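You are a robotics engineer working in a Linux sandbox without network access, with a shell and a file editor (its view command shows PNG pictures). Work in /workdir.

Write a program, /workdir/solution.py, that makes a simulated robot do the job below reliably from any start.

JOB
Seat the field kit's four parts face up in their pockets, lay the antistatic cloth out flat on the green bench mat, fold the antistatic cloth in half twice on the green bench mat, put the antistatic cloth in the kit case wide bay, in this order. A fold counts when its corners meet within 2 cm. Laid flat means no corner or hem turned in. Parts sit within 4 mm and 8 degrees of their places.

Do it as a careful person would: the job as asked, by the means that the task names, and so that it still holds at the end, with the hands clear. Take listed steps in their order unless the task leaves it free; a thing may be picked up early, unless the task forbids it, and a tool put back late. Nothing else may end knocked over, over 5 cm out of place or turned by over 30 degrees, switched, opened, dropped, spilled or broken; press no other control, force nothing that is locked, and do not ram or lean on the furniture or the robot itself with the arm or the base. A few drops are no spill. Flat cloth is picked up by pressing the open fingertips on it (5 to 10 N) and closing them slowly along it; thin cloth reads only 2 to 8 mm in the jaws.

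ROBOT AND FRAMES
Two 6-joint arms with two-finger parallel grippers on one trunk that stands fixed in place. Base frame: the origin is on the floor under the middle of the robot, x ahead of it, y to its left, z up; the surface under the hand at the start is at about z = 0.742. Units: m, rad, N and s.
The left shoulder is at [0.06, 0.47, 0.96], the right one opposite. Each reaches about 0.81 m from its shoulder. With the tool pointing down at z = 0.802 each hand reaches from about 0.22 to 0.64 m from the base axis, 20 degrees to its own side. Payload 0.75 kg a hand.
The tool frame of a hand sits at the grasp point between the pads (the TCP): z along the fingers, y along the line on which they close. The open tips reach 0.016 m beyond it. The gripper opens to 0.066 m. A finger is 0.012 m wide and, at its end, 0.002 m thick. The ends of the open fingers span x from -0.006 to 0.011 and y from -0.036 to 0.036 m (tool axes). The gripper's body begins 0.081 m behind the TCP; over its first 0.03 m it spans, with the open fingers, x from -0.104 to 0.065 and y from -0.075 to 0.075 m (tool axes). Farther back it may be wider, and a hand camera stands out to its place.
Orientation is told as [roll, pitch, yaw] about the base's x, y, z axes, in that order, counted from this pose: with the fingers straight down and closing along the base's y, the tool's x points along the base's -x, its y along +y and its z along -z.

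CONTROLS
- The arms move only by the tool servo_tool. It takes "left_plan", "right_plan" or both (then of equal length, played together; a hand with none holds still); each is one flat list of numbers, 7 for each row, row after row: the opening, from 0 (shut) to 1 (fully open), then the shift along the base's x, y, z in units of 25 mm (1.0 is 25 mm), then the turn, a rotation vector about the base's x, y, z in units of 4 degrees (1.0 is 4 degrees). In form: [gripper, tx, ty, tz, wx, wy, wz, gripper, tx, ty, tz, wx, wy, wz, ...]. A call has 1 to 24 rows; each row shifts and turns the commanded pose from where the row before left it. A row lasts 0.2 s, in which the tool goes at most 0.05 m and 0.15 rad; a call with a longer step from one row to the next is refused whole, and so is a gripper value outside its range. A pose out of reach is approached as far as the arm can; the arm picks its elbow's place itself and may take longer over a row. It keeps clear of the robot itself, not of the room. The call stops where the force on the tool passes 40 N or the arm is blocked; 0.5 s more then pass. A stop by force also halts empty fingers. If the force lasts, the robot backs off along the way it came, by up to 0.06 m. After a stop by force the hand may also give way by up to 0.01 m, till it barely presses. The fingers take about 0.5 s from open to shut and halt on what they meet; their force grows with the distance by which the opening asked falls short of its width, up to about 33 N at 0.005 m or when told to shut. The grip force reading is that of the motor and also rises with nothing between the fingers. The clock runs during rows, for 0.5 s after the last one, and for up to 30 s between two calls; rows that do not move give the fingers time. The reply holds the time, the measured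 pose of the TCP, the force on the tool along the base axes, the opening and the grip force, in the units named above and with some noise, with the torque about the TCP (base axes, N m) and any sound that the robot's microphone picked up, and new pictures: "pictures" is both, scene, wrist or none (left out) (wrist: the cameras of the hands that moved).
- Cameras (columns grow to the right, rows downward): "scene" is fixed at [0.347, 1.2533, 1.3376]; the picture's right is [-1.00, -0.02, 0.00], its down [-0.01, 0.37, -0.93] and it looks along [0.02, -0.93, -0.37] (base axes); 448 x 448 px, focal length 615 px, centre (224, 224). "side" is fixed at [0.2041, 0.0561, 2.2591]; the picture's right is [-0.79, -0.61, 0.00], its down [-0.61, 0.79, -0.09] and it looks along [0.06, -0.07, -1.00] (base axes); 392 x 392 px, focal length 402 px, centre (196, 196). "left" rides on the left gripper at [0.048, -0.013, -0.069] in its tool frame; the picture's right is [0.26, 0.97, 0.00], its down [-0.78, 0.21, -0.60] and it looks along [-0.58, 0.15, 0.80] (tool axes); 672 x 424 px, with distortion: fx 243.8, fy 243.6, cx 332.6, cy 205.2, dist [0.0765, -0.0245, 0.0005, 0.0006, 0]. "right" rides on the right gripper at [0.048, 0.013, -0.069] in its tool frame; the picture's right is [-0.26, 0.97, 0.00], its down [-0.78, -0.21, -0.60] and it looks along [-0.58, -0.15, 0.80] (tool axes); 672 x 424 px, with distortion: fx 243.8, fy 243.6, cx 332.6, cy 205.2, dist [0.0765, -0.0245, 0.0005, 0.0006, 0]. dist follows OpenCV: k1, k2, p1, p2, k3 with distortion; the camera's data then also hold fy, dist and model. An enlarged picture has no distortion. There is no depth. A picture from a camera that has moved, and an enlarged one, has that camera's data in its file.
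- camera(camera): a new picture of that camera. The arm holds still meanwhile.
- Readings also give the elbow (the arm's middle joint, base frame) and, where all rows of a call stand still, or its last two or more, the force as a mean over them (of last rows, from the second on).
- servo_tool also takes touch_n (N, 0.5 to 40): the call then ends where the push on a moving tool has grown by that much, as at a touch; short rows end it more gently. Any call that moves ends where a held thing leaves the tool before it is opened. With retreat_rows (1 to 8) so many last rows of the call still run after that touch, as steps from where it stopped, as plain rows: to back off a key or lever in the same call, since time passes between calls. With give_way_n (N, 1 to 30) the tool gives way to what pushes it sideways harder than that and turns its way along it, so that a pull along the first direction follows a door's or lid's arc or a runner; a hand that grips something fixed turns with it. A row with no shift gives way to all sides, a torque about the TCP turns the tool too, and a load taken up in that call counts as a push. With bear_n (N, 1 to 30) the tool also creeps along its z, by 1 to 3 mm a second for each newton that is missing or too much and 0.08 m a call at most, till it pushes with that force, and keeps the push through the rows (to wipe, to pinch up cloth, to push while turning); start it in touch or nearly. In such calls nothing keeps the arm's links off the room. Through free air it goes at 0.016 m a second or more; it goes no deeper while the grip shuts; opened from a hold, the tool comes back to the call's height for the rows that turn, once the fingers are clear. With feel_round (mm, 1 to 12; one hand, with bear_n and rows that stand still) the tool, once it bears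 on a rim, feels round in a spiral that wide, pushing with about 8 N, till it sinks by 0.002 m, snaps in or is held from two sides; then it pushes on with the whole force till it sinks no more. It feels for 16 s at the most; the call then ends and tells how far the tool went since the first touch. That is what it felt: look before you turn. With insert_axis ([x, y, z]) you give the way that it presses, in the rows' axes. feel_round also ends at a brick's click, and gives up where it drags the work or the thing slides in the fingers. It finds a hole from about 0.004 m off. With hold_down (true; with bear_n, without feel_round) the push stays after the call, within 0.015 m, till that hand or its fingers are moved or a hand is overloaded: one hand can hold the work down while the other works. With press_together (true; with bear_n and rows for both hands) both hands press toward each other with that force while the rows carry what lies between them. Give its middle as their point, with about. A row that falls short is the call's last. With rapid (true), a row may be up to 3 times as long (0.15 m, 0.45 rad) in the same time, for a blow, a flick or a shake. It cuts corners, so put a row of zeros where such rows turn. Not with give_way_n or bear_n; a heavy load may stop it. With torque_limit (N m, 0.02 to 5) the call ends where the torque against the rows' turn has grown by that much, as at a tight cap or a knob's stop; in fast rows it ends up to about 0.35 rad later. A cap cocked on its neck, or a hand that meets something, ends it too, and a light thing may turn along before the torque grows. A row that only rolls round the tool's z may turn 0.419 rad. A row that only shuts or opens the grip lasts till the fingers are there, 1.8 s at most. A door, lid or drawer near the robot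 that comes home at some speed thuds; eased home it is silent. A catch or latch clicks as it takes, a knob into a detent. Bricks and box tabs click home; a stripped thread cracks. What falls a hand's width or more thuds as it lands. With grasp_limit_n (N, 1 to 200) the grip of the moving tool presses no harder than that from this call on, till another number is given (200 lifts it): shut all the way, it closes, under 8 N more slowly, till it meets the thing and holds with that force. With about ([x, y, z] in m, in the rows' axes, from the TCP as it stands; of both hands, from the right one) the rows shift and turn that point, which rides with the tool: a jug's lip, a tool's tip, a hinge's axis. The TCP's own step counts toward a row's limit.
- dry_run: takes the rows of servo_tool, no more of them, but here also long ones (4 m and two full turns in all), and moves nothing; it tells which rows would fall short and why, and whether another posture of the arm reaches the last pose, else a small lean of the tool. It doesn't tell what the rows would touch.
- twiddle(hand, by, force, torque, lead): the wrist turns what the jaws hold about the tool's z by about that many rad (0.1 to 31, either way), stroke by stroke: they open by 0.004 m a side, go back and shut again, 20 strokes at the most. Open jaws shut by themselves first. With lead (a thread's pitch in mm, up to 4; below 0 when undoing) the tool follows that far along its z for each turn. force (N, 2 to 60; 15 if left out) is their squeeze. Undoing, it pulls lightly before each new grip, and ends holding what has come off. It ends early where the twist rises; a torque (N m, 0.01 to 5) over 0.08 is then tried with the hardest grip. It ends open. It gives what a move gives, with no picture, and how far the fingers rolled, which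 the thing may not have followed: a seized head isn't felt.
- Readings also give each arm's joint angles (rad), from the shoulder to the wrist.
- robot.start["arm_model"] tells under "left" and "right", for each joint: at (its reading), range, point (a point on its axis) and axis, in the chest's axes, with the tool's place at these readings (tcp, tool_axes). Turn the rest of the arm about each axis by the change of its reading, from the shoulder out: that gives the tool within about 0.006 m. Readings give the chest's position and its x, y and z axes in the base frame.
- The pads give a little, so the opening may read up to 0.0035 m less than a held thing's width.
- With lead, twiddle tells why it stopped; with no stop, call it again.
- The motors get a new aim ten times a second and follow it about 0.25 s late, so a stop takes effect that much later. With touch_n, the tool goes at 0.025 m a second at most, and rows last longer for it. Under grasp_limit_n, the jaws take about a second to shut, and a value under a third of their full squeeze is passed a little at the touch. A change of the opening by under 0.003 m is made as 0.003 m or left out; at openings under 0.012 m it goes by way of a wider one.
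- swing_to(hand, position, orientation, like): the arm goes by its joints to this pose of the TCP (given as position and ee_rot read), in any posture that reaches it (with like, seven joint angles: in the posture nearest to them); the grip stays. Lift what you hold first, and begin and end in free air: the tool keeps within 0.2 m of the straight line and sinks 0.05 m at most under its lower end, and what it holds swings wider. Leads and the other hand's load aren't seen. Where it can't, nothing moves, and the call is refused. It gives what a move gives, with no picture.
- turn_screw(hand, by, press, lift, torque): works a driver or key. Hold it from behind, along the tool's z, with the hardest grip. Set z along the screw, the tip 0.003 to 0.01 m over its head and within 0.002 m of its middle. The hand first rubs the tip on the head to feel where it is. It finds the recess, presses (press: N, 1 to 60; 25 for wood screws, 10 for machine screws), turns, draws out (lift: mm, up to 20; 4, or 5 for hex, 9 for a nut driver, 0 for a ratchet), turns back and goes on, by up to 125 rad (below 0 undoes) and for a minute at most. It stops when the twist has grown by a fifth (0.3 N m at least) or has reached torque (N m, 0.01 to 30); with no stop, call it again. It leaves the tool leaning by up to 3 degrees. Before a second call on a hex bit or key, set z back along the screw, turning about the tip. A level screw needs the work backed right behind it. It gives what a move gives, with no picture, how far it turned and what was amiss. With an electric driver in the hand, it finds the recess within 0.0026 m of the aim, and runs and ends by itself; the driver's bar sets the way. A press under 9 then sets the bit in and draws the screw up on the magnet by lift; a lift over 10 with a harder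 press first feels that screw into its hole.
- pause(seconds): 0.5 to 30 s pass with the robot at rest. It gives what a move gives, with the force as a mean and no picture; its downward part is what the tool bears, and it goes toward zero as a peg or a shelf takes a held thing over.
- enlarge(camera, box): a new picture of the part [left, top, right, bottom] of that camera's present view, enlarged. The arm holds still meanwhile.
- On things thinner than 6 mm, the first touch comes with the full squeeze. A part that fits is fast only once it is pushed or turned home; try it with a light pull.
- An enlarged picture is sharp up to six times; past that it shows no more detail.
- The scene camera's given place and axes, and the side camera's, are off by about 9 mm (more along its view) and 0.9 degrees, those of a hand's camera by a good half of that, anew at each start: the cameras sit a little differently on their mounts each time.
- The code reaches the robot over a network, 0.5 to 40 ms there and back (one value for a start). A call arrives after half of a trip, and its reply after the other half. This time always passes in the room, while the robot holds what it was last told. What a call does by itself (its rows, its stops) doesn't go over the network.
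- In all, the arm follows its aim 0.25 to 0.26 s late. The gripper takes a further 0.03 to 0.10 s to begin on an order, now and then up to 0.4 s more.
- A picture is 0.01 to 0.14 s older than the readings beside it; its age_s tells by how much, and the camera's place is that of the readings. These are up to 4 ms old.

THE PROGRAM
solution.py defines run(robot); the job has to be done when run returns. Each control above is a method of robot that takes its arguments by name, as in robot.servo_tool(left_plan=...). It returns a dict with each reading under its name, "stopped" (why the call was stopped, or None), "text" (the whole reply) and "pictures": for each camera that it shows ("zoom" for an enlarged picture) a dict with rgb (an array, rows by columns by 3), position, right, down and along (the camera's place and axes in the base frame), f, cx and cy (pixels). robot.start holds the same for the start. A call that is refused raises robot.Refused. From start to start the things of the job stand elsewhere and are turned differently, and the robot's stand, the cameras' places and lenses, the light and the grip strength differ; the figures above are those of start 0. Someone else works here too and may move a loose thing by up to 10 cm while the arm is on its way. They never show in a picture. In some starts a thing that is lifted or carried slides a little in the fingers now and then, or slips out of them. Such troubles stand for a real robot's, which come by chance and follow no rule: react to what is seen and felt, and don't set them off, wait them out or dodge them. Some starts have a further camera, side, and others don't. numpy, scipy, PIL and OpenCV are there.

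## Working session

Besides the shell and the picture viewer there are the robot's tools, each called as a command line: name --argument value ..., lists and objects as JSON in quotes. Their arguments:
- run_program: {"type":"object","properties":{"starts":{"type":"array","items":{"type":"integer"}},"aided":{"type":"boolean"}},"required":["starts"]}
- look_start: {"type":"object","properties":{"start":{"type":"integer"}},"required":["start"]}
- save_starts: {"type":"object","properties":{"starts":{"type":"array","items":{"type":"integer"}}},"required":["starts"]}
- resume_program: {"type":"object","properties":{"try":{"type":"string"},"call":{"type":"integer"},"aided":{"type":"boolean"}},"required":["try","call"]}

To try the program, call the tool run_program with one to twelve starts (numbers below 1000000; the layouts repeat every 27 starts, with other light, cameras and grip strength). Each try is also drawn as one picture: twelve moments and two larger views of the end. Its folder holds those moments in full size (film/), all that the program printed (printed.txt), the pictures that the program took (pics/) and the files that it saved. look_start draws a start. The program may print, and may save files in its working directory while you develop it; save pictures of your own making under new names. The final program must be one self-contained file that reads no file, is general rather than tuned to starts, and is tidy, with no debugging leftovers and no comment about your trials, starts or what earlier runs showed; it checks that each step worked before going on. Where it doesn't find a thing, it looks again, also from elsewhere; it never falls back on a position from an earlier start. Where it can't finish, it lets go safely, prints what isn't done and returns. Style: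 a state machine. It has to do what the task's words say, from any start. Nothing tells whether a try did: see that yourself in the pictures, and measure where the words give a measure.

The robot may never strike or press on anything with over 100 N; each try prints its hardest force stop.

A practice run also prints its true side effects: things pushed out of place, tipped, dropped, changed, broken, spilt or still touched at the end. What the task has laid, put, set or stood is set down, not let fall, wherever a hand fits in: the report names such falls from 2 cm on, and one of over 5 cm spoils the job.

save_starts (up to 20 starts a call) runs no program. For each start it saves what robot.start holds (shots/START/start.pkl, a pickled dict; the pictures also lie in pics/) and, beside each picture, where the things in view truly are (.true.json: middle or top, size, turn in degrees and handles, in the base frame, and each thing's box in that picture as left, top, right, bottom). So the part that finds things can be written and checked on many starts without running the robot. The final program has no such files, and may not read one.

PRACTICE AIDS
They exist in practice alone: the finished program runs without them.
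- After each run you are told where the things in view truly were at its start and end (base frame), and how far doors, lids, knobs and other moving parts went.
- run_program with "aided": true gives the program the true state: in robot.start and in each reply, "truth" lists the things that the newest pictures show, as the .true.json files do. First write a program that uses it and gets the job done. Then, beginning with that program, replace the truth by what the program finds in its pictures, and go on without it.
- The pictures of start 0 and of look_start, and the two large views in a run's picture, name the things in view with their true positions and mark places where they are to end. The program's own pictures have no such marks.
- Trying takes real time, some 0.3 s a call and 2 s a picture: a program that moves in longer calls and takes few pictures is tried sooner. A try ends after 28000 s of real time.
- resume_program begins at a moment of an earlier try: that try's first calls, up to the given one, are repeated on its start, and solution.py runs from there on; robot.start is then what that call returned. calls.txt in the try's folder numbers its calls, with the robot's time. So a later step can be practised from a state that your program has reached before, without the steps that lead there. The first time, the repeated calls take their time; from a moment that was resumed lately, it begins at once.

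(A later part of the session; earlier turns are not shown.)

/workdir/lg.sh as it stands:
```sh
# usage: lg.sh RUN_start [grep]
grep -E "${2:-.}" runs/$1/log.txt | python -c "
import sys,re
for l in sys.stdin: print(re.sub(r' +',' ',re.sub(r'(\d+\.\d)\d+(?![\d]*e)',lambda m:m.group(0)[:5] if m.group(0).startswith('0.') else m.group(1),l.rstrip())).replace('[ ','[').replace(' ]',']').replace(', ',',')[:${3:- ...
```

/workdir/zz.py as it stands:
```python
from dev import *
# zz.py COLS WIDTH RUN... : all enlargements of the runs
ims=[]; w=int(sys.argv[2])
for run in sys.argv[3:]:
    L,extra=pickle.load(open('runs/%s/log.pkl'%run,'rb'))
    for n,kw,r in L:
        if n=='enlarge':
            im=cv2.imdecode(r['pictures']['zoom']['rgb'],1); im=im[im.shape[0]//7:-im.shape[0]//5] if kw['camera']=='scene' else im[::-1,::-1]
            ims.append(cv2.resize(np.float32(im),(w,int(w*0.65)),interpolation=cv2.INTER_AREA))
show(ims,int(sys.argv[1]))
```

```bash
cd /workdir; sh lg.sh 071_start11 "layers|rub|taken| P |arc|placed|open|round|stow|bay|SHORT|STOP" 150; python zz.py 6 210 071_start11
```

```text
13 t306 layers left [0.5 -2.5 3. 4.] [0.319 0.017] [0.999 -0.023] [[315,8,5],[317,20,1],[312,-323,-1],[332,-329,8]]
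15 t307 layers right [1.3 2. 21.3 2.] [0.311 -0.329] [0.999 -0.023] [[315,8,5],[317,20,1],[312,-323,-1],[332,-329,8]]
25 t319 rub left [11.9 -0.278] [11.7 -1.7 0.] [28.8 11.9 0.] [1.0 0.584 -12.0]
29 t322 layers left [0.5 -2. 11. 0.25] [0.319 0.017] [0.999 -0.023] [[325,13,7],[317,20,1],[312,-323,-1],[331,-327,8]]
31 t323 layers right [1.5 4. 23. 4.] [0.311 -0.329] [0.999 -0.023] [[325,13,7],[317,20,1],[312,-323,-1],[331,-327,8]]
40 t333 rub left [-5.1 7.2] [-4.6 7.8 0.] [-10.9 14.7 0.] [2.7 -3.0 -13.0]
40 t333 rub right [-20.5 5.6] [-20.8 7.6 0.] [-33.5 6.0 0.] [0.655 1.8 -12.8]
44 t337 layers left [0. -7.5 4.5 -7.5] [0.319 0.017] [0.999 -0.023] [[320,23,1],[317,21,1],[311,-323,-1],[306,-316,9]]
46 t338 layers right [1. 5.5 1. 12.] [0.311 -0.329] [0.999 -0.023] [[320,23,1],[317,21,1],[311,-323,-1],[306,-316,9]]
65 t362 P right scoop 0.021 tilt 0.10 0.002 OK
66 t362 taken 0.002 [[320,23,1],[317,21,1],[308,-306,24],[301,-301,27]]
70 t367 layers left [-2. -2.5 -2. -2.5] [0.275 -0.099] [0.999 -0.020] [[271,-97,3],[271,-95,1],[265,-429,40],[258,-425,43]]
72 t372 arc 0.1 0.002 lean 0.10 [[271,-97,3],[271,-96,1],[286,-394,58],[282,-390,60]]
73 t373 arc 0.27 0.002 lean 0.30 [[271,-97,3],[271,-96,1],[349,-329,71],[351,-323,71]]
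74 t375 arc 0.45 0.002 lean 0.48 [[271,-97,3],[271,-96,1],[399,-270,69],[403,-265,67]]
75 t377 arc 0.72 0.002 lean 0.65 [[271,-97,3],[271,-96,1],[384,-188,60],[385,-181,56]]
77 t378 arc 0.92 0.002 lean 0.68 [[271,-97,3],[271,-96,1],[334,-131,53],[330,-127,52]]
79 t380 arc 0.99 0.002 lean 0.72 [[271,-97,3],[271,-96,1],[285,-111,37],[279,-110,37]]
81 t380 arc 1 0.002 lean 0.72 [[271,-97,3],[271,-96,1],[270,-109,28],[264,-108,26]]
86 t383 placed [0.294 -0.120 0.753] [0.295 -0.120] [[271,-98,3],[271,-96,1],[271,-108,24],[265,-106,22]]
89 t386 open [[269,-96,2],[271,-94,1],[268,-107,16],[262,-103,7]]
126 t427 P right scoop 0.036 tilt 0.04 0.005 OK
127 t429 round [[277,-137,2],[278,-134,1],[286,-147,16],[275,-146,6]]
129 t431 round [[326,-168,2],[325,-166,1],[339,-172,16],[330,-177,6]]
131 t433 round [[392,-166,2],[390,-165,1],[405,-163,16],[399,-172,6]]
133 t434 round [[392,-166,2],[390,-165,1],[405,-162,16],[400,-171,7]]
138 t440 SHORT out of reach,: row 12 (row 12: joint 5 at its end (1 is at the shoulder); short by 0.008 m and 0.017 rad)
177 t477 P left scoop 0.036 tilt 0.45 0.003 OK
178 t478 stow [[415,-133,2],[414,-132,1],[428,-131,16],[424,-138,6]]
179 t480 stow [[463,-59,2],[461,-58,1],[476,-57,16],[471,-64,6]]
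180 t483 stow [[494,132,19],[495,139,8],[505,131,37],[503,127,23]]
181 t484 stow [[481,171,5],[480,171,3],[491,167,18],[488,163,10]]
182 t486 stow [[484,186,5],[483,186,3],[494,181,18],[490,177,10]]
200 t499 bay? -0.007
```

View /workdir/v/a.png

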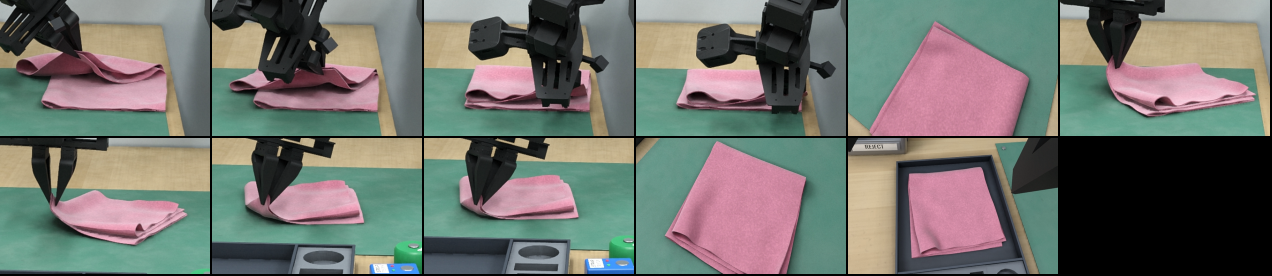

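```bash
cd /workdir; ls src; wc -l src/*; cat b.sh; cat src/80_job.py; cat src/dev_draw.py; cat q1m.py j1m.py o2m.py
```

```text
10_geometry.py
20_camera.py
30_rig.py
40_survey.py
42_kit.py
43_seat.py
45_cloth.py
50_pinch.py
60_flatten.py
70_fold.py
80_job.py
dev_draw.py
dev_log.py
   124 src/10_geometry.py
   165 src/20_camera.py
   212 src/30_rig.py
   132 src/40_survey.py
   191 src/42_kit.py
   216 src/43_seat.py
   159 src/45_cloth.py
   259 src/50_pinch.py
   168 src/60_flatten.py
   244 src/70_fold.py
   124 src/80_job.py
    57 src/dev_draw.py
    23 src/dev_log.py
  2074 total
cat src/10*.py src/dev_log.py src/dev_draw.py src/[2-8]*.py $@ > solution.py && python -m py_compile solution.py


# ---------------------------------------------------------------- the state machine

class Job:
    """Each state does or checks one step and returns the next state. After trouble the hands let go and look anew."""

    MOST_VISITS = {"calibrate": 4, "seat_part": 14, "check_kit": 6, "spread": 70, "fold_once": 10, "fold_again": 9, "stow": 5}
    STEPS = ("seating the parts", "laying the cloth flat", "folding it once", "folding it again", "stowing it")

    def __init__(self, robot):
        self.robot, self.rig = robot, Rig(robot)
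        self.mat = self.kit = self.spreader = self.shape = self.guess = None
        self.loose, self.steps_done, self.visits = list(PARTS), 0, {}

    def run(self):
        state = self.calibrate
        while state:
            name = state.__name__
            self.visits[name] = self.visits.get(name, 0) + 1
            if self.visits[name] > self.MOST_VISITS.get(name, 80):
                break
            log('STATE', name)
            try:
                state = state()
            except (Trouble, self.robot.Refused) as trouble:
                print("%s: %s" % (name, str(trouble)[:70]))
                log('TROUBLE', trouble)
                state = self.recover(state)
        self.clear_hands()
        print("not done: " + ", ".join(self.STEPS[self.steps_done:]) if self.steps_done < len(self.STEPS) else "done")

    def recover(self, state):
        """Sets down what the hands hold. Returns the state that takes a fresh look."""
        at_kit = state in (self.seat_part, self.check_kit)
        try:
            if at_kit:
                self.kit.put_back(self.loose[0] if self.loose else None)
            elif self.mat:
                put_cloth_down(self.rig, self.mat)
        except (Trouble, self.robot.Refused) as trouble:
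            print("letting go: %s" % trouble)
        return state if at_kit or not self.mat else self.check_cloth

    def clear_hands(self):
        for arm in self.rig.arms:
            arm.opening = FULL_OPENING
            if arm.pose()[0][2] < BENCH_HEIGHT + 0.12:
                self.rig.move({arm: [shifted(arm, 0.1 * UP)]})
            self.rig.move({arm: [parked(arm)]})

    def calibrate(self):
        self.mat = survey(self.rig, 0.15 * np.sin(2 * (self.visits["calibrate"] - 1)))
        self.kit, self.spreader = Kit(self.rig, self.mat), Spreader(self.rig, self.mat)
        self.guess = self.mat.centre + [-0.03, -0.35]
        W.mat = self.mat; log('mat', self.mat.numbers(), self.mat.level)  # dev
        return self.seat_part

    def seat_part(self):
        self.kit.locate(self.loose)
        if self.kit.seat(self.loose[0]):
            self.loose.pop(0)
        return self.seat_part if self.loose else self.check_kit

    def check_kit(self):
        self.loose = self.kit.unseated()
        self.mat.case = self.kit.case.frame()
        W.hist.append('P%d' % self.visits.get('seat_part', 0)); log('KIT', [rel(p) for p in PARTS])  # dev
        if self.loose:
            return self.seat_part
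        self.steps_done = max(self.steps_done, 1)
        return self.check_cloth

    def check_cloth(self):
        """Goes on from the furthest step that the cloth's shape bears out."""
        shape = self.shape = see_cloth(self.rig, self.mat, self.guess)
        self.guess = shape.centre
        report(self)  # dev
        if self.steps_done >= 4 and is_packet(shape):
            if lies_in_bay(shape, self.mat):
                self.steps_done = 5
                return None
            return self.stow if shape.centre[1] < self.mat.left - 0.02 else None
        if self.steps_done == 3 and is_strip(shape):
            return self.fold_again
        folded, self.steps_done = self.steps_done >= 3 and shape.cover < 0.6, 1
        if shape.cover > 0.8 and lies_flat(shape, self.mat):
            self.steps_done = 2
            return self.fold_once
        return self.unfold if folded and shape.centre[1] < self.mat.left - 0.05 else self.spread

    def spread(self):
        self.guess = self.spreader.step(self.shape)
        return self.check_cloth

    def unfold(self):
        self.guess = self.spreader.unfold(self.shape)
        return self.check_cloth

    def fold_once(self):
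        tag('fold1')  # dev
        self.guess, self.steps_done = fold_once(self.rig, self.mat, self.shape), 3
        tag('F1')  # dev
        return self.check_cloth

    def fold_again(self):
        tag('fold2')  # dev
        corners = even_out(self.rig, self.mat, self.shape)
        W.hist.append('E:%s' % (xy()[:2] if corners else 'no')); log('EVEN', K())  # dev
        if not corners:
            return self.unfold
        self.guess, self.steps_done = fold_again(self.rig, self.mat, corners), 4
        tag('F2')  # dev
        return self.check_cloth

    def stow(self):
        tag('stow')  # dev
        self.guess = stow(self.rig, self.mat, self.shape)
        tag('ST')  # dev
        return self.check_cloth


def run(robot):
    Job(robot).run()


class X: ridges=[(0.016,0.054),(0.018,0.06),(0.028,0.06)]; lay=[(0.225,1.0),(0.15,0.8),(0.1,0.56),(0.05,0.3),(0.015,0.12),(0,0)]; over=0.014; caught=0.005; after=0.0; pleat=0.004; drop=0.003; force2=7; arc=[(0.1,0.023,0.045,-0.35,0.1),(0.27,0.073,0.06,-0.95,0.3),(0.45,0.113,0.055,-1.3,0.5),(0.72,0.103,0.045,-0.87,0.7),(0.92,0.058,0.04,-0.43,0.8),(0.99,0.013,0.03,-0.09,0.8),(1,0,0.013,0,0.8)]; lefty=-0.1; slant=0.33; show=0.5; even2=0.007; round=[(0.25,0.045,0.03),(0.6,0.05,0.03),(1,0,0.025),(1,0,0.012)]; band=0.045; rub=4; shy=0.003; even=0.0075; aside=0.003; bias=0.004; close=0.0004; attempts=2; across=0.9; step=0.006; margin2=0.008; lead=0.0025; sink=0.001; maxroll=0.3; pics={}; force=5; thick=0.002; inset2=0.022; bite2=0.021; biteM=0.03; inM=0.01; highM=0.05; out2=-0.002; biteC=0.036; high=0.1; way=1.0; stretch=0.002; vary=None
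def peek(rig,arm,what): rig.robot.camera(camera=arm.name); log('peek',what,K())
class W: k=0; tag='heap'; robot=None
def log(*a): W.robot.say(*a)
def tag(t): W.tag=t
def K(): return (np.array(W.robot.truth['antistatic cloth']['own_corners'])*1e3-[0,0,742]).round().astype(int).tolist() if 'antistatic cloth' in W.robot.truth else None
def spread():
    if not K(): return None
    k=np.array(K(),float); d=np.linalg.norm(k[:,None]-k,axis=-1); return np.sort(d[np.triu_indices(4,1)]).round().astype(int).tolist()
def xy():
    if not K(): return [0]*6
    k=np.array(K(),float)[:,:2]; d=np.linalg.norm(k[:,None]-k,axis=-1); return np.sort(d[np.triu_indices(4,1)]).round().astype(int).tolist()
def charted(chart,rgb,mat): W.ch,W.im,W.mat=chart,np.clip(rgb,0,255).astype(np.uint8),mat
def seen(rig,sh):
    t=W.robot.truth.get('antistatic cloth'); W.title=W.tag+(' %.2f'%sh.cover if sh else '')
    if t:
        for p in t['own_corners']: cv2.circle(W.im,tuple(W.ch.cells(p).round().astype(int).tolist()),3,(0,0,255),-1)
        W.title+=' %.2f'%t['lies_open']
    if sh: log('SEEN',W.k+1,W.title,K(),[(round(np.degrees(t.angle))) for t in sh.tips])
    W.k+=1; draw()
def draw(marks=()):
    if not hasattr(W,'title'): return
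    for p,line,o in marks:
        n=direction(line+np.pi/2)*o/2; cv2.line(W.im,*[tuple(W.ch.cells(q).round().astype(int).tolist()) for q in (p-n,p+n)],(255,255,0),2)
    y0=int(W.ch.cells([0,W.mat.centre[1]-0.5])[0]); im=W.im[20:380,max(y0,0):y0+510][::-1,::-1].copy(); cv2.putText(im,W.title,(5,28),0,1.0,(255,0,0),2)
    cv2.imwrite('m%02d.png'%W.k,im[:,:,::-1])
def zoom(rig,a,p,size):
    v=rig.look(a); px=v.pixels(at(p,0.745)); r=size/2*243/np.linalg.norm(at(p,0.745)-v.position)
    if v.inside(px,5): rig.robot.enlarge(camera=a.name,box=[int(max(px[0]-r*1.58,0)),int(max(px[1]-r,0)),int(min(px[0]+r*1.58,671)),int(min(px[1]+r,423))])
def scene_zoom(rig,p,size):
    pic=rig.robot.start['pictures']['scene']; ax=np.array([pic['right'],pic['down'],pic['along']]); l=ax@(p-np.array(pic['position'])); c=l[:2]/l[2]*pic['f']+[pic['cx'],pic['cy']]; r=size/2*pic['f']/l[2]
    rig.robot.enlarge(camera='scene',box=[int(max(c[0]-r,0)),int(max(c[1]-r,0)),int(min(c[0]+r,447)),int(min(c[1]+r,447))])
def saved(rig,mat): W.robot.save(dict({a.name:(a.offsets,a.mount,a.gains,a.fingers) for a in rig.arms},mat=None if mat is None else [*mat.numbers(),mat.level]))
def guarded(body,resume=False):
    def run(robot):
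        import traceback
        W.robot=robot=Logged(robot); W.hist=[]; W.mat=None; rig=None
        try:
            if resume: rig,mat=resumed(robot)
            else: rig=Rig(robot); mat=survey(rig); log('mat',mat.numbers(),mat.level)
            W.mat=mat; W.rig=rig; mat.case=Frame(*mat.to_base([0.028,0.362]),mat.yaw); body(rig,mat)
        except Exception as e: log(traceback.format_exc() if not isinstance(e,Trouble) else e); W.hist.append('EXC '+repr(e)[:90])
        print(robot.t,*W.hist); saved(rig,W.mat)
    return run
def rel(part):
    T=W.robot.truth
    if part.name not in T: return None
    t,c=T[part.name],T['kit case']; p=Frame(*c['centre'][:2],np.radians(c['yaw']+180)).to_local(t['centre'])
    return [float(x) for x in [round(1e3*(p[0]-part.pocket[0]),1),round(1e3*(p[1]-part.pocket[1]),1),round(1e3*(p[2]-0.748-part.size[2]/2)),round(float(np.degrees(wrap(np.radians(t['yaw']-c['yaw']),part.period or 1e-9)))),t["tilt"]]]
def report(job):
    sh,rig=job.shape,job.rig
    if W.tag in('F1','F2','ST'):
        sp=spread(); W.hist.append('%s:%s'%(W.tag,sp and (xy()[:2] if W.tag=='F1' else '%d/%d'%(xy()[-1],sp[-1])))); log('RES',W.tag,K(),(sh.corners()*1e3).round().astype(int).tolist(),round(sh.cover,3))
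        zoom(rig,rig.left if W.tag=='ST' else rig.right,sh.centre,0.4 if W.tag=='F1' else 0.3)
    else: W.hist.append(W.tag[0]+'%d'%min(sh.cover*10,9))
class ClothJob(Job):
    MOST_VISITS=dict(Job.MOST_VISITS,spread=16,fold_once=2,fold_again=2,stow=1)
    def seat_part(s):
        s.mat.case=Frame(*s.mat.to_base([0.028,0.362]),s.mat.yaw); s.loose=[]; s.steps_done=1
        return s.check_cloth
    def spread(s):
        return Job.spread(s) if W.robot.t<600 else None
def run(robot):
    import traceback
    W.robot=robot=Logged(robot); W.hist=[]; W.mat=None; job=ClothJob(robot)
    try: job.run()
    except Exception as e: log(traceback.format_exc()); W.hist.append('EXC '+repr(e)[:90])
    print(round(robot.t),*W.hist); saved(job.rig,W.mat)
def run(robot):
    import traceback
    W.robot=robot=Logged(robot); W.hist=[]; W.mat=None; job=Job(robot); setup(job)
    try: job.run()
    except Exception as e: log(traceback.format_exc()); W.hist.append('EXC '+repr(e)[:90])
    print(round(robot.t),*W.hist); saved(job.rig,W.mat)
def setup(job):
    job.MOST_VISITS=dict(job.MOST_VISITS,spread=14,fold_once=2,fold_again=2,stow=1)
def body(rig,mat):
    L,R=rig.arms
    sh=see_cloth(rig,mat,mat.centre+[-0.1,-0.06])
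    c=even_out(rig,mat,sh); log('EVEN',K())
    g=fold_again(rig,mat,c)
    sh=see_cloth(rig,mat,g); zoom(rig,R,sh.centre,0.25); W.hist+=[K(),xy()[-1],spread()[-1]]; log('FOLD2',K())
    c=bring_round(rig,mat,sh,sh.corners()[2]); sh=see_cloth(rig,mat,c-[0.1,0.05]); zoom(rig,R,sh.centre,0.25); W.hist+=[xy()[-1],spread()[-1]]
    rig.travel({R:parked(R)}); g=stow(rig,mat,sh,min(sh.corners(),key=lambda p:distance(p,c))); sh=see_cloth(rig,mat,g); zoom(rig,L,sh.centre,0.3); W.hist+=[K(),xy()[-1],spread()[-1],lies_in_bay(sh,mat)]
run=guarded(body,True)
```

```bash
cd /workdir; cat src/70_fold.py
```

```text
# ---------------------------------------------------------------- folding

def ridge(centre, across, opening):
    return Pinch(centre - across * opening / 2, across, opening, 0.0)


def fold_once(rig, mat, shape):
    """Pinches up the cloth's middle line at both sides, lets the halves hang together and lays them down."""
    near_left, near_right, far_right, far_left = shape.corners()
    middles = {rig.left: (near_left + far_left) / 2, rig.right: (near_right + far_right) / 2}
    along = unit(middles[rig.left] - middles[rig.right])
    held = take_up(rig, mat, {
        arm: [ridge(middles[arm] - arm.side * inset * along + X.bias * left_of(along), -left_of(along), opening) for inset, opening in X.ridges]
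        for arm in rig.arms})
    if not held:
        raise Trouble("the cloth's middle can't be pinched up")
    pair = Pair(rig, mat, held)
    pair.span += X.stretch
    depth = CLOTH_SIDE / 2 - np.mean([pinch.opening for pinch in held.values()]) / 2
    last = np.array([mat.near + 0.2, mat.right + CLOTH_SIDE / 2 - X.over])
    log('held', [held[arm].held - middles[arm] for arm in rig.arms], [arm.gap for arm in rig.arms])
    stations = [(last - [ahead, 0], depth * height + 0.012, np.pi / 2) for ahead, height in X.lay]
    pair.carry([(pair.centre, 0.1, pair.angle), (pair.centre, depth + 0.04, pair.angle), (stations[0][0], depth + 0.04, np.pi / 2)], 0.1)
    rig.grip({arm: 0 for arm in rig.arms}, 4)
    log('hang', K())  # dev
    pair.carry(stations, 0.08)
    log('laid', K())  # dev
    let_go(rig, rig.arms, (0.5, 0))
    return last - [depth / 2, 0]


def best_path(scores, toll):
    """The column in each row along the connected path with the highest sum; each step aside costs the toll."""
    totals, steps = scores[0], []
    for row in scores[1:]:
        choices = np.stack([np.r_[-np.inf, totals[:-1]] - toll, totals, np.r_[totals[1:], -np.inf] - toll])
        steps.append(choices.argmax(0) - 1)
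        totals = choices.max(0) + row
    path = [totals.argmax()]
    for step in steps[::-1]:
        path.append(path[-1] + step[path[-1]])
    return np.array(path[::-1])


def layer_edges(view, mat, start, along, inward):
    """How far inward of a line the cloth's outline and its top layer's edge run.

    Seen aslant from outside, the top layer begins with a sharp rise in brightness. Where an edge arches
    up it seems farther in, so its outermost stretches count.
    """
    depths = np.arange(-0.03, 0.075, 0.0005)
    places = start + np.arange(0, 0.07, 0.001)[:, None, None] * along + depths[:, None] * inward
    rgb, shown = view.colours(np.dstack([places, np.full(places.shape[:2], mat.level + 0.003)]))
    cloth = shrink(cloth_mask(rgb) & shown, 1)
    rims, rows = cloth.argmax(1), np.arange(len(cloth))
    usable = cloth.any(1) & shown[rows, np.maximum(rims - 6, 0)] & shown[rows, np.minimum(rims + 40, len(depths) - 1)]
    if usable.sum() < 20:
        raise Trouble("the cloth's edge isn't in view")
    bright = np.log(smooth(rgb[..., 0], 1.0) + 5)
    rise = np.roll(bright, -2, 1) - np.roll(bright, 2, 1)
    rise -= np.maximum(np.minimum(np.roll(rise, 6, 1), np.roll(rise, -6, 1)), 0)
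    rise = np.clip(rise, -0.05, 0.15) * (np.cumsum(cloth, 1) > 6) * shrink(shown & cloth, 4)
    rise[:, -8:] = 0
    path = best_path(rise, 0.03)
    edges = np.where(gaussian_filter1d(rise[rows, path], 6) > X.band, path, rims)
    W.dbg = rgb, rims, path, gaussian_filter1d(rise[rows, path], 6), edges  # dev
    return [np.percentile(depths[found[usable]], 30) for found in (rims, edges)]


def corner_pose(arm, mat, corner, ways):
    """A pose from which the hand's camera sees a corner aslant from outside."""
    axes = tool_axes(heading(ways.sum(0)), 0.4)
    eye = at(corner + 0.01 * ways.sum(0), mat.level) - 0.2 * axes @ unit([-0.18, 0, 1])
    return eye + axes @ (arm.TIP - arm.mount[0]), axes


def corner_layers(rig, mat, corners, ways):
    """How far inside each hand's corner the outline and the top layer lie, along both ways in."""
    for arm in corners:
        arm.opening = FULL_OPENING
    rig.travel({arm: corner_pose(arm, mat, corners[arm], ways[arm]) for arm in corners})
    found = {}
    for arm, corner in corners.items():
        view, (up, across) = rig.look(arm), ways[arm]
        first = layer_edges(view, mat, corner + 0.025 * across, across, up)
        second = layer_edges(view, mat, corner + (max(first[1], 0) + 0.012) * up, up, across)
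        found[arm] = np.array([first, second]).T
        log('layers', arm.name, found[arm].ravel() * 1e3, corner, up, K())
    return found


def rub(rig, mat, strokes):
    """Presses each hand's fingertips lightly on a spot of the top layer and slides it by a shift."""
    poses = {arm: within_reach(arm, at(spot, mat.level + 0.014), arm.yaw, mat) for arm, (spot, _) in strokes.items()}
    for arm in strokes:
        arm.opening = 0.014
    rig.move({arm: [(tip + 0.03 * UP, axes), (tip, axes)] for arm, (tip, axes) in poses.items()}, 0.12)
    rig.settle(poses, 0.003, 2)
    rig.move({arm: [(tip - 0.014 * UP, axes)] for arm, (tip, axes) in poses.items()}, 0.03)
    rig.grip({arm: arm.opening for arm in strokes}, 6, bear_n=X.rub)
    start, led = {arm: arm.pose()[0] for arm in strokes}, {arm: np.zeros(3) for arm in strokes}

    def slid(arm):
        return (arm.pose()[0] - start[arm]) * [1, 1, 0]
    for _ in range(14):
        behind = {arm: at(shift, 0) - slid(arm) for arm, (_, shift) in strokes.items()}
        leads = {arm: rest * min(0.8, 0.006 / np.linalg.norm(rest)) for arm, rest in behind.items()
                 if rest[:2] @ unit(strokes[arm][1]) > 0.0015}
        if not leads or rig.shift({arm: [(arm.opening, lead / 2)] * 2 for arm, lead in leads.items()}, bear_n=X.rub):
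            break
        for arm, lead in leads.items():
            led[arm] += lead
    for arm in strokes: log('rub', arm.name, strokes[arm][1] * 1e3, slid(arm) * 1e3, led[arm] * 1e3, (start[arm] - poses[arm][0]) * 1e3)  # dev
    rig.shift({arm: [(arm.opening, 0.7 * (slid(arm) - led[arm]) + 0.004 * UP)] + [(arm.opening, 0.012 * UP)] * 3 for arm in strokes})


def even_out(rig, mat, shape):
    """Draws the strip's top layer out till its corners lie on the lower ones.

    A top layer that hides the lower one is first drawn back. Returns the outline's and the top layer's
    corner at each hand, or None if they don't come to meet.
    """
    left, right = rig.arms
    corners = dict(zip(rig.arms, shape.corners()))
    along = unit(corners[left] - corners[right])
    up = -left_of(along)
    ways = {arm: np.array([up, -arm.side * along]) for arm in rig.arms}
    uncoverings = {arm: 2 for arm in rig.arms}
    for _ in range(7):
        found = corner_layers(rig, mat, corners, ways)
        short, inset = ({arm: np.diff(found[arm][:, way])[0] for arm in rig.arms} for way in (0, 1))
        slant, aside = short[left] - short[right], 1.4 * (inset[right] - inset[left]) - X.aside
        for arm in rig.arms:
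            arm.yaw = heading(ways[arm].sum(0))
            uncoverings[arm] = uncoverings[arm] - 1 if short[arm] < 0.0035 else -1
        hidden = [arm for arm in rig.arms if uncoverings[arm] >= 0]
        if hidden:
            rub(rig, mat, {arm: (corners[arm] + [0.115, 0.035] @ ways[arm], 0.012 * up) for arm in hidden})
        elif max(short.values()) < X.even and abs(aside) < X.even2:
            return {arm: corners[arm] + found[arm] @ ways[arm] for arm in rig.arms}
        else:
            rub(rig, mat, {arm: (corners[arm] + (found[arm][1] + 0.03) @ ways[arm],
                                 (arm.side * 0.001 - aside) * along - (max(short[arm], X.shy) + 0.2 * arm.side * slant - X.shy) * up)
                           for arm in rig.arms})
    return None


def fold_again(rig, mat, corners):
    """Takes both layers at the strip's open right corner and swings that half over onto the left one.

    The end juts over the mat's edge, so the outer finger gets below the lower layer. The swing runs low and
    wide, which keeps the far corner from rolling under, and the hand leans into it so as not to kink the cloth.
    """
    left, arm = rig.arms
    near_left, near_right = corners[left][0], corners[arm][0]
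    inward = unit(near_left - near_right)
    along = -left_of(inward)
    edge = near_right + X.inset2 * along
    log('overhang', -MAT_HALF[1] - mat.to_local(edge)[1], near_right, near_left, K())
    X.force = X.force2  # dev
    held = take_up(rig, mat, {arm: [Pinch(edge, inward, X.bite2, X.margin2, X.drop)]}, 0.015)
    X.force = 5; rig.robot.camera(camera='right'); log('taken', arm.gap, K())  # dev
    if not held:
        raise Trouble("the strip's end can't be taken up")
    grasp = held[arm]
    inset = (grasp.spot - near_right) @ along
    tow = -max(near_left[1] - X.lefty, 0.01) * (inward + X.slant * along)
    start = grasp.held + tow
    rig.move({arm: [(at(start, mat.level + 0.025), grasp.pose[1])]}, 0.06)
    ways = np.array([along, -inward])
    near_left = near_left + tow + corner_layers(rig, mat, {left: near_left + tow}, {left: ways})[left].mean(0) @ ways
    rig.travel({left: parked(left)})
    inward = unit(near_left + inset * along - start)
    along = -left_of(inward)
    goal = near_left + inset * along - (X.bite2 - X.out2) * inward

    def station(share, aside, height, swing, lean):
        return within_reach(arm, at(start + share * (goal - start) + aside * along, mat.level + height),
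                            heading(along) + swing, mat, [(direction(heading(inward) + swing), lean)])
    for step in X.arc:
        if rig.move({arm: [station(*step)]}, 0.08) or arm.gap < EMPTY_JAWS:
            raise Trouble("the strip's end didn't come along")
        log('arc', step[0], arm.gap, 'lean %.2f' % (-arm.pose()[1][:2, 2] @ direction(heading(inward) + step[3])), K()); step[0] > X.show and scene_zoom(rig, at(near_left + 0.08 * along - 0.1 * inward, mat.level + 0.03), 0.3)  # dev
    rig.settle({arm: station(*X.arc[-1])}, 0.0015, 4)
    log('placed', arm.pose()[0], goal, K())
    withdraw(rig, arm)
    log('open', K())
    return near_left + (along - inward) * CLOTH_SIDE / 4


def closed_corner_pinches(shape, corner):
    inward = unit(shape.corners().mean(0) - corner)
    return [Pinch(shape.edge_near(corner)[0], inward, bite, 0.008) for bite in (X.biteC, X.biteC + 0.008)]


def bring_round(rig, mat, shape, corner):
    """Draws the packet by its closed corner into the left hand's reach. Returns where that corner then is."""
    arm = rig.right
    held = take_up(rig, mat, {arm: closed_corner_pinches(shape, corner)}, 0.025)
    if not held:
        raise Trouble("the packet can't be taken up")
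    start, goal = held[arm].held, np.array([mat.near + 0.24, 0.0])
    turned = wrap(0.5 - heading(corner - shape.corners().mean(0)))
    for share, aside, height in X.round:
        pose = within_reach(arm, at(start + share * (goal - start) + [aside, 0], mat.level + height), arm.yaw + turned * share, mat)
        if rig.move({arm: [pose]}, 0.08) or arm.gap < EMPTY_JAWS:
            raise Trouble("the packet didn't come along")
        log('round', K()); X.show < 1 and scene_zoom(rig, arm.pose()[0] - [0.08, 0, 0], 0.3)  # dev
    let_go(rig, [arm], 0.3 * direction(0.5), 0.03)
    return goal + 0.03 * direction(0.5)


def stow(rig, mat, shape, corner):
    """Takes the packet by its closed corner and draws it low over the case's rim into the bay."""
    arm = rig.left
    held = take_up(rig, mat, {arm: closed_corner_pinches(shape, corner)})
    if not held:
        raise Trouble("the packet can't be taken up")
    start, bay = held[arm].held, mat.case.to_base(BAY_CENTRE)
    diagonal = direction(mat.case.yaw + np.pi / 4)
    goal = bay + diagonal * (distance(start, shape.corners().mean(0)) + 0.004)
    stations = [(start + 0.03 * unit(goal - start), X.high * 0.7), (start + 0.09 * direction(X.way), X.high), (goal - 0.09 * diagonal, X.high),
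                (goal - 0.03 * diagonal, 0.055), (goal, 0.022)]
    for point, height in stations:
        if rig.move({arm: [within_reach(arm, at(point, mat.level + height), arm.yaw, mat)]}, 0.08) or arm.gap < EMPTY_JAWS:
            raise Trouble("the packet didn't come along")
        log('stow', K())  # dev
    let_go(rig, [arm], 0.3 * diagonal, 0.02)
    return bay


def is_strip(shape):
    return 0.42 < shape.cover < 0.56


def is_packet(shape):
    return 0.2 < shape.cover < 0.33


def lies_in_bay(shape, mat):
    log('bay?', outside(mat.case, shape.points, BAY_HALF, BAY_CENTRE).max())
    return outside(mat.case, shape.points, BAY_HALF, BAY_CENTRE).max() < 0.008
```

```bash
cd /workdir; cat src/45_cloth.py src/60_flatten.py
```

```text
# ---------------------------------------------------------------- seeing the cloth

CLOTH_SIDE = 0.345


def cloth_mask(rgb):
    red, blue, bright = tints(rgb)
    return (red > 0.2) & (blue > -0.07) & (blue > 0.3 * red - 0.25) & (bright > 35)


def bench_mask(rgb):
    red, blue, bright = tints(rgb)
    return mat_mask(rgb) | ((abs(red - 0.13) < 0.15) & (blue < -0.1) & (bright > 60))


def chart_cloth(views, mat):
    """Where the views show cloth and where bare bench; the steepest view of a place counts most."""
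    chart = Chart((mat.near - 0.1, mat.right - 0.38), (mat.far + 0.08, mat.left + 0.33), mat.level + 0.002, 0.0015)
    cloth = bench = total = 0
    shown_rgb = 0  # dev
    for view in views:
        rgb, shown = chart.draw(view)
        sight = chart.points - view.position
        weight = shrink(shown & (rgb.max(-1) > 38), 3) * (sight[..., 2] / np.linalg.norm(sight, axis=-1)) ** 12
        cloth, bench, total = cloth + weight * cloth_mask(rgb), bench + weight * bench_mask(rgb), total + weight
        shown_rgb = shown_rgb + weight[..., None] * rgb  # dev
    charted(chart, shown_rgb / (total[..., None] + 1e-20), mat)  # dev
    return chart, grow(shrink(grow(cloth > total / 2, 2), 3), 1), bench > total / 2


class Tip:
    """A corner of an outline."""

    def __init__(self, index, point, inward, angle):
        self.index, self.point, self.inward, self.angle = index, point, inward, angle
        self.square = 1.3 < angle < 1.92


class Outline:
    """The cloth's outline on the bench, anticlockwise in even steps."""

    STEP = 0.003

    def __init__(self, points):
        points = gaussian_filter1d(points, 1.2, axis=0, mode="wrap")
        self.area = cross(points, np.roll(points, -1, 0)).sum() / 2
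        points, self.area = points[::int(np.sign(self.area))], abs(self.area)
        points = np.vstack([points, points[:1]])
        way = np.r_[0, np.cumsum(np.linalg.norm(np.diff(points, axis=0), axis=1))]
        self.points = np.stack([np.interp(np.arange(0, way[-1], self.STEP), way, axis) for axis in points.T], 1)
        self.centre = self.points.mean(0)
        self.cover = self.area / CLOTH_SIDE ** 2
        self.length = np.linalg.norm(self.points[:, None] - self.points, axis=-1).max()
        back, ahead = (np.roll(self.points, shift, 0) - self.points for shift in (13, -13))
        angles = np.arctan2(cross(ahead, back), (back * ahead).sum(1)) % (2 * np.pi)
        self.tips = []
        for i in np.argsort(angles):
            if self.tips and angles[i] > 2.5:
                break
            if all(distance(self.points[i], tip.point) > 0.03 for tip in self.tips):
                self.tips.append(Tip(i, self.points[i], unit(unit(back[i]) + unit(ahead[i])), angles[i]))

    def point(self, index):
        return self.points[index % len(self.points)]

    def holds(self, point):
        return cv2.pointPolygonTest(self.points.astype(np.float32), (float(point[0]), float(point[1])), False) > 0

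    def edge(self, index):
        """The outline's point at this index and the way into the cloth from there."""
        return self.point(index + np.arange(-1, 2)).mean(0), left_of(unit(self.point(index + 6) - self.point(index - 6)))

    def edge_near(self, point):
        return self.edge(np.argmin(np.linalg.norm(self.points - point, axis=1)))

    def bow(self, first, last):
        piece = self.point(np.arange(min(first, last), max(first, last) + 1))
        return abs(cross(piece - piece[0], unit(piece[-1] - piece[0]))).max()

    def straight_from(self, tip, sense):
        """The index where the straight edge that leaves this corner ends, and the corner there, if any."""
        steps = 8
        while steps < 135 and self.bow(tip.index, tip.index + sense * steps) < 0.005 + 0.04 * steps * self.STEP:
            steps += 1
        ahead = {(sense * (other.index - tip.index)) % len(self.points): other for other in self.tips}
        ends = [count for count in ahead if max(steps - 14, 0) < count <= steps + 2]
        if ends:
            return tip.index + sense * max(ends), ahead[max(ends)]
        return tip.index + sense * max(steps - 8, 6), None

    def corners(self):
        """The corners of the four-sided figure that fits: near left, near right, far right, far left."""
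        box = cv2.boxPoints(cv2.minAreaRect(self.points.astype(np.float32))).astype(float)
        box = box[np.argsort([heading(corner - box.mean(0)) for corner in box])]
        lines = []
        for start, end in zip(box, np.roll(box, -1, 0)):
            along = (self.points - start) @ (end - start) / distance(start, end) ** 2
            side = self.points[(along > 0.1) & (along < 0.9) & (cross(unit(end - start), self.points - start) < 0.05)]
            side = side if len(side) > 5 else np.array([start, end])
            lines.append((side.mean(0), np.linalg.svd(side - side.mean(0))[2][0]))
        found = np.array([p + u * cross(q - p, v) / cross(u, v) for (p, u), (q, v) in zip(np.roll(lines, 1, 0), lines)])
        return np.roll(found, -np.argmax(found @ [-1, 1]), 0)

    def corner_near(self, guess, ways):
        """Where the two edges that run along these ways from near the guess would meet, and their true ways."""
        lines = []
        for way, other in (ways, ways[::-1]):
            along, across = (self.points - guess) @ way, (self.points - guess) @ other
            side = self.points[(along > 0.03) & (along < 0.14) & (abs(across) < 0.04)]
            if len(side) < 15:
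                raise Trouble("the cloth's corner isn't where it should be")
            line = np.linalg.svd(side - side.mean(0))[2][0]
            lines.append((side.mean(0), line * np.sign(line @ way)))
        (p, u), (q, v) = lines
        return p + u * cross(q - p, v) / cross(u, v), np.array([u, v])


def overhead(arm, target, tilt, height=1.35):
    """A pose from which the hand's camera looks down on the target."""
    bearing = arm.bearing(target)
    radius = np.clip(distance(target, arm.kin.shoulder) - 0.10, 0.2, 0.405 if arm.side < 0 else 0.355)
    return hanging_from(at(arm.kin.shoulder[:2] + radius * direction(bearing), height), tool_axes(bearing, tilt), arm)


def see_cloth(rig, mat, guess):
    """The cloth's outline; looks again from elsewhere while it isn't seen whole from above."""
    left, right = rig.arms
    left.opening = right.opening = FULL_OPENING
    rig.travel({left: overhead(left, mat.centre + [-0.05, 0.05], 0.15), right: overhead(right, guess, -0.15)})
    views = [rig.look(left)]
    if guess[1] > mat.left:
        rig.travel({left: overhead(left, guess, 0.1)})
        views.append(rig.look(left))
    for elsewhere in (mat.centre + [0, -0.35], mat.centre, mat.centre + [0.1, 0.15], None):
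        for tilt in (-0.15, 0.25):
            rig.travel({right: overhead(right, guess, tilt)})
            views.append(rig.look(right))
        chart, cloth, _ = chart_cloth(views, mat)
        patches = blobs(cloth, 3000)
        shape = Outline(chart.places(outline(patches[0]))) if patches else None
        if shape and (elsewhere is None or distance(shape.centre, guess) < 0.15):
            seen(rig, shape)  # dev
            return shape
        guess = shape.centre if shape else elsewhere
    raise Trouble("the cloth isn't to be seen")


def glance(rig, arm, mat, target):
    """The cloth's outline as one hand sees it from above the target."""
    arm.opening = FULL_OPENING
    rig.travel({arm: overhead(arm, target, 0.15, 1.28)})
    chart, cloth, _ = chart_cloth([rig.look(arm)], mat)
    patches = blobs(cloth, 3000)
    if not patches:
        raise Trouble("the cloth isn't to be seen")
    seen(rig, None)  # dev
    return Outline(chart.places(outline(patches[0])))


# ---------------------------------------------------------------- laying the cloth flat

def tip_pinches(tip, bite=0.028):
    return [Pinch(tip.point, tip.inward, bite), Pinch(tip.point, tip.inward, bite + 0.014)]


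def top_layer_pinches(tip):
    return [Pinch(tip.point, tip.inward, 0.04 + inset, -inset) for inset in (0.004, 0.012, 0.02)]


def edge_pinches(shape, index, bites=(0.02, 0.028, 0.038)):
    return [Pinch(*shape.edge(index), bite) for bite in bites]


def assign_hands(rig, mat, one, other):
    """Which hand takes which list of pinches, or None if neither way works."""
    for left, right in sorted([(one, other), (other, one)], key=lambda pair: pair[1][0].edge[1] - pair[0][0].edge[1]):
        if (abs(wrap(heading(left[0].edge - right[0].edge) - np.pi / 2)) < 1.7
                and plan_pinches(rig, mat, {rig.left: left[0], rig.right: right[0]})):
            return {rig.left: left, rig.right: right}
    return None


def hem_holds(rig, mat, shape, luck):
    """Two-handed holds on the straight edges that leave a square corner, the most promising first."""
    holds = []
    for tip, sense in itertools.product([tip for tip in shape.tips if tip.square], (1, -1)):
        last, end = shape.straight_from(tip, sense)
        length, bow = distance(tip.point, shape.point(last)), shape.bow(tip.index, last)
        if not 0.23 < length < 0.37:
            continue
        whole = bool(end and end.square and length > 0.31)
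        inset = sense * (8 if whole else 10)
        hands = assign_hands(rig, mat, edge_pinches(shape, tip.index + inset),
                             tip_pinches(end) if end and end.angle < 1.3 else edge_pinches(shape, last - inset))
        if hands:
            skew = abs(wrap(heading(tip.point - shape.point(last)) - np.pi / 2, np.pi))
            holds.append((min(length, 0.335) + 0.04 * whole - bow - 0.04 * skew + luck.normal(0, 0.005), hands, whole and skew < 0.5))
    return [hold[1:] for hold in sorted(holds, key=lambda hold: -hold[0])]


def diagonal_hold(rig, mat, shape):
    """For cloth drawn out long: its leading end, and a hem a little way from the trailing corner."""
    if shape.length < 0.37 or len(shape.tips) < 2:
        return None
    ends = max(itertools.combinations(shape.tips, 2), key=lambda pair: distance(pair[0].point, pair[1].point))
    trailing, leading = sorted(ends, key=lambda tip: tip.point[1])
    if not 1.0 < trailing.angle < 2.0:
        return None
    steps = max((shape.straight_from(trailing, sense)[0] - trailing.index for sense in (1, -1)), key=abs)
    index = trailing.index + np.sign(steps) * int(np.clip(abs(steps) - 3, 16, 40))
    return assign_hands(rig, mat, tip_pinches(leading), edge_pinches(shape, index))


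def outlying_tip(rig, mat, shape, luck):
    """A corner that sticks out of the heap and that the right hand can take."""
    drawn = shape.centre[1] > mat.right
    tips = sorted(shape.tips, key=lambda tip: tip.angle - 6 * distance(tip.point, shape.centre)
                  + 8 * tip.point[1] * drawn + luck.normal(0, 0.25))
    tips += [Tip(index, *shape.edge(index), np.pi) for index in luck.integers(len(shape.points), size=12)]
    return next((tip for tip in tips if tip.point[1] > mat.right - 0.24 and tip_pinches(tip)[0].plan(rig.right, mat)), None)


def fetch_back(rig, mat, shape, luck):
    """Cloth that lies beyond the right hand's reach is lifted by the left and laid on the mat."""
    arm = rig.left
    spots = shape.centre + luck.normal(0, 0.03, (30, 2))
    pinches = [Pinch(spot, left_of(direction(arm.bearing(spot))), 0.05, -0.005) for spot in spots if shape.holds(spot)]
    if not take_up(rig, mat, {arm: [pinch for pinch in pinches if pinch.plan(arm, mat)][:3]}):
        raise Trouble("the cloth can't be taken up")
    start, end = arm.pose()[0][:2], mat.centre + [-0.1, 0.02]
    if rig.move({arm: [within_reach(arm, at(point, mat.level + height), arm.yaw, mat) for point, height in
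                       ((start, 0.15), (start, 0.33), (end + [0, 0.06], 0.33), (end + [0, 0.03], 0.15), (end, 0.03))]}, 0.15):
        raise Trouble("the cloth is caught")
    let_go(rig, [arm])
    return end


def draw_out(rig, mat, tip, pinches):
    """Lifts the cloth by one corner and draws it out over the mat, so that another corner trails."""
    arm = rig.right
    if not take_up(rig, mat, {arm: pinches}):
        return tip.point
    start, first_yaw = arm.pose()[0][:2], arm.yaw
    yaw = 0.5 + wrap(first_yaw + np.pi / 2 - heading(tip.inward) - 0.5, np.pi)
    top, end = mat.centre + [-0.09, -0.36], mat.centre + [-0.09, 0.18]

    def through(stations):
        return {arm: [within_reach(arm, at(point, mat.level + height), turned, mat) for point, height, turned in stations]}
    stop = rig.move(through([(start, 0.15, first_yaw), ((start + top) / 2, 0.33, (first_yaw + yaw) / 2), (top, 0.46, yaw)]), 0.2)
    stop = stop or rig.grip({arm: 0}, 3) or rig.move(through(
        [(top + (end - top) * 0.87 * share, 0.45 - 0.41 * share, yaw) for share in (0.25, 0.5, 0.75, 1)] + [(end, 0.012, yaw)]), 0.15)
    if stop:
        raise Trouble("drawing the cloth out: " + stop)
    let_go(rig, [arm], (0, 1))
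    return mat.centre + [-0.09, -0.05]


def hang(pair, centre, height):
    """Lifts the cloth clear of the bench and brings it square to the robot above the given point."""
    pair.carry([(pair.centre + (centre - pair.centre) * share, min(level, height), pair.angle + (np.pi / 2 - pair.angle) * share)
                for share, level in ((0.05, 0.13), (0.3, 0.25), (0.65, height), (1, height))], 0.17)
    pair.rig.grip({arm: 0 for arm in pair.rig.arms}, 3)


def lay_out(rig, mat, hands, depth, backwards=False):
    """Hangs the cloth from both hands and lays it down, drawing it smooth. Tells whether it was taken up."""
    held = take_up(rig, mat, hands)
    if not held:
        return False
    pair = Pair(rig, mat, held)
    y = mat.left - 0.025 - max(CLOTH_SIDE, pair.span + 0.02) / 2
    first, last = (mat.near + depth + 0.07, mat.near + 0.045) if backwards else (mat.near - 0.005, mat.near + depth + 0.015)
    hang(pair, np.array([first, y]), depth + 0.05)
    stations = [(0, depth + 0.01), (0.3, depth * 0.73)]
    stations += [(0.6, depth * 0.38), (0.88, 0.04), (1, 0.012)] if backwards else [(0.6, depth * 0.48), (0.88, 0.08), (1, 0.04)]
    pair.carry([(np.array([first + (last - first) * share, y]), height, np.pi / 2) for share, height in stations], 0.12)
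    let_go(rig, rig.arms, (np.sign(last - first), 0))
    return True


def lies_flat(shape, mat):
    corners = shape.corners()
    sides = np.linalg.norm(corners - np.roll(corners, 1, 0), axis=1)
    missing = max(np.linalg.norm(shape.points - corner, axis=1).min() for corner in corners)
    overhang = (abs(mat.to_local(corners)) - MAT_HALF).max()
    log('flat?', shape.cover, sides, missing, overhang)
    return shape.cover > 0.96 and sides.min() > CLOTH_SIDE - 0.014 and missing < 0.013 and overhang < 0.004


class Spreader:
    """Chooses and does the next move that opens the cloth further."""

    def __init__(self, rig, mat):
        self.rig, self.mat, self.luck = rig, mat, np.random.default_rng(0)
        self.best, self.idle, self.backwards, self.slanted = 0.0, 0, False, False

    def step(self, shape):
        """Returns where the cloth should lie afterwards."""
        rig, mat = self.rig, self.mat
        if shape.points[:, 1].max() > mat.left + 0.08:
            return fetch_back(rig, mat, shape, self.luck)
        self.idle = 0 if shape.cover > min(self.best + 0.04, 0.8) else self.idle + 1
        self.best = max(self.best, shape.cover)
        holds = hem_holds(rig, mat, shape, self.luck) if shape.cover > 0.38 else []
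        diagonal = None if holds or (self.slanted and shape.cover < 0.42) else diagonal_hold(rig, mat, shape)
        self.slanted = bool(diagonal)
        if self.idle > 3 or not (holds or diagonal):
            self.best, self.idle = (0.0, 0) if self.idle > 3 else (self.best, self.idle)
            tag('drag')  # dev
            tip = outlying_tip(rig, mat, shape, self.luck)
            if tip is None:
                return fetch_back(rig, mat, shape, self.luck)
            return draw_out(rig, mat, tip, tip_pinches(tip) + top_layer_pinches(tip)[1:2])
        hands, clean = holds[0] if holds else (diagonal, False)
        self.backwards = clean and shape.cover > 0.88 and not self.backwards
        tag('back' if self.backwards else 'hem' if holds else 'kite')  # dev
        laid = lay_out(rig, mat, hands, CLOTH_SIDE - 0.02 if holds else 0.28, self.backwards)
        return mat.centre + [-0.05, 0] if laid else shape.centre

    def unfold(self, shape):
        """Opens a poor fold by lifting the top layer at its open corner."""
        self.best, self.idle, self.backwards = 0.0, 0, False
        tip = min(shape.tips, key=lambda tip: distance(tip.point, shape.corners()[1]))
        tag('unfold')  # dev
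        return draw_out(self.rig, self.mat, tip, top_layer_pinches(tip))
```

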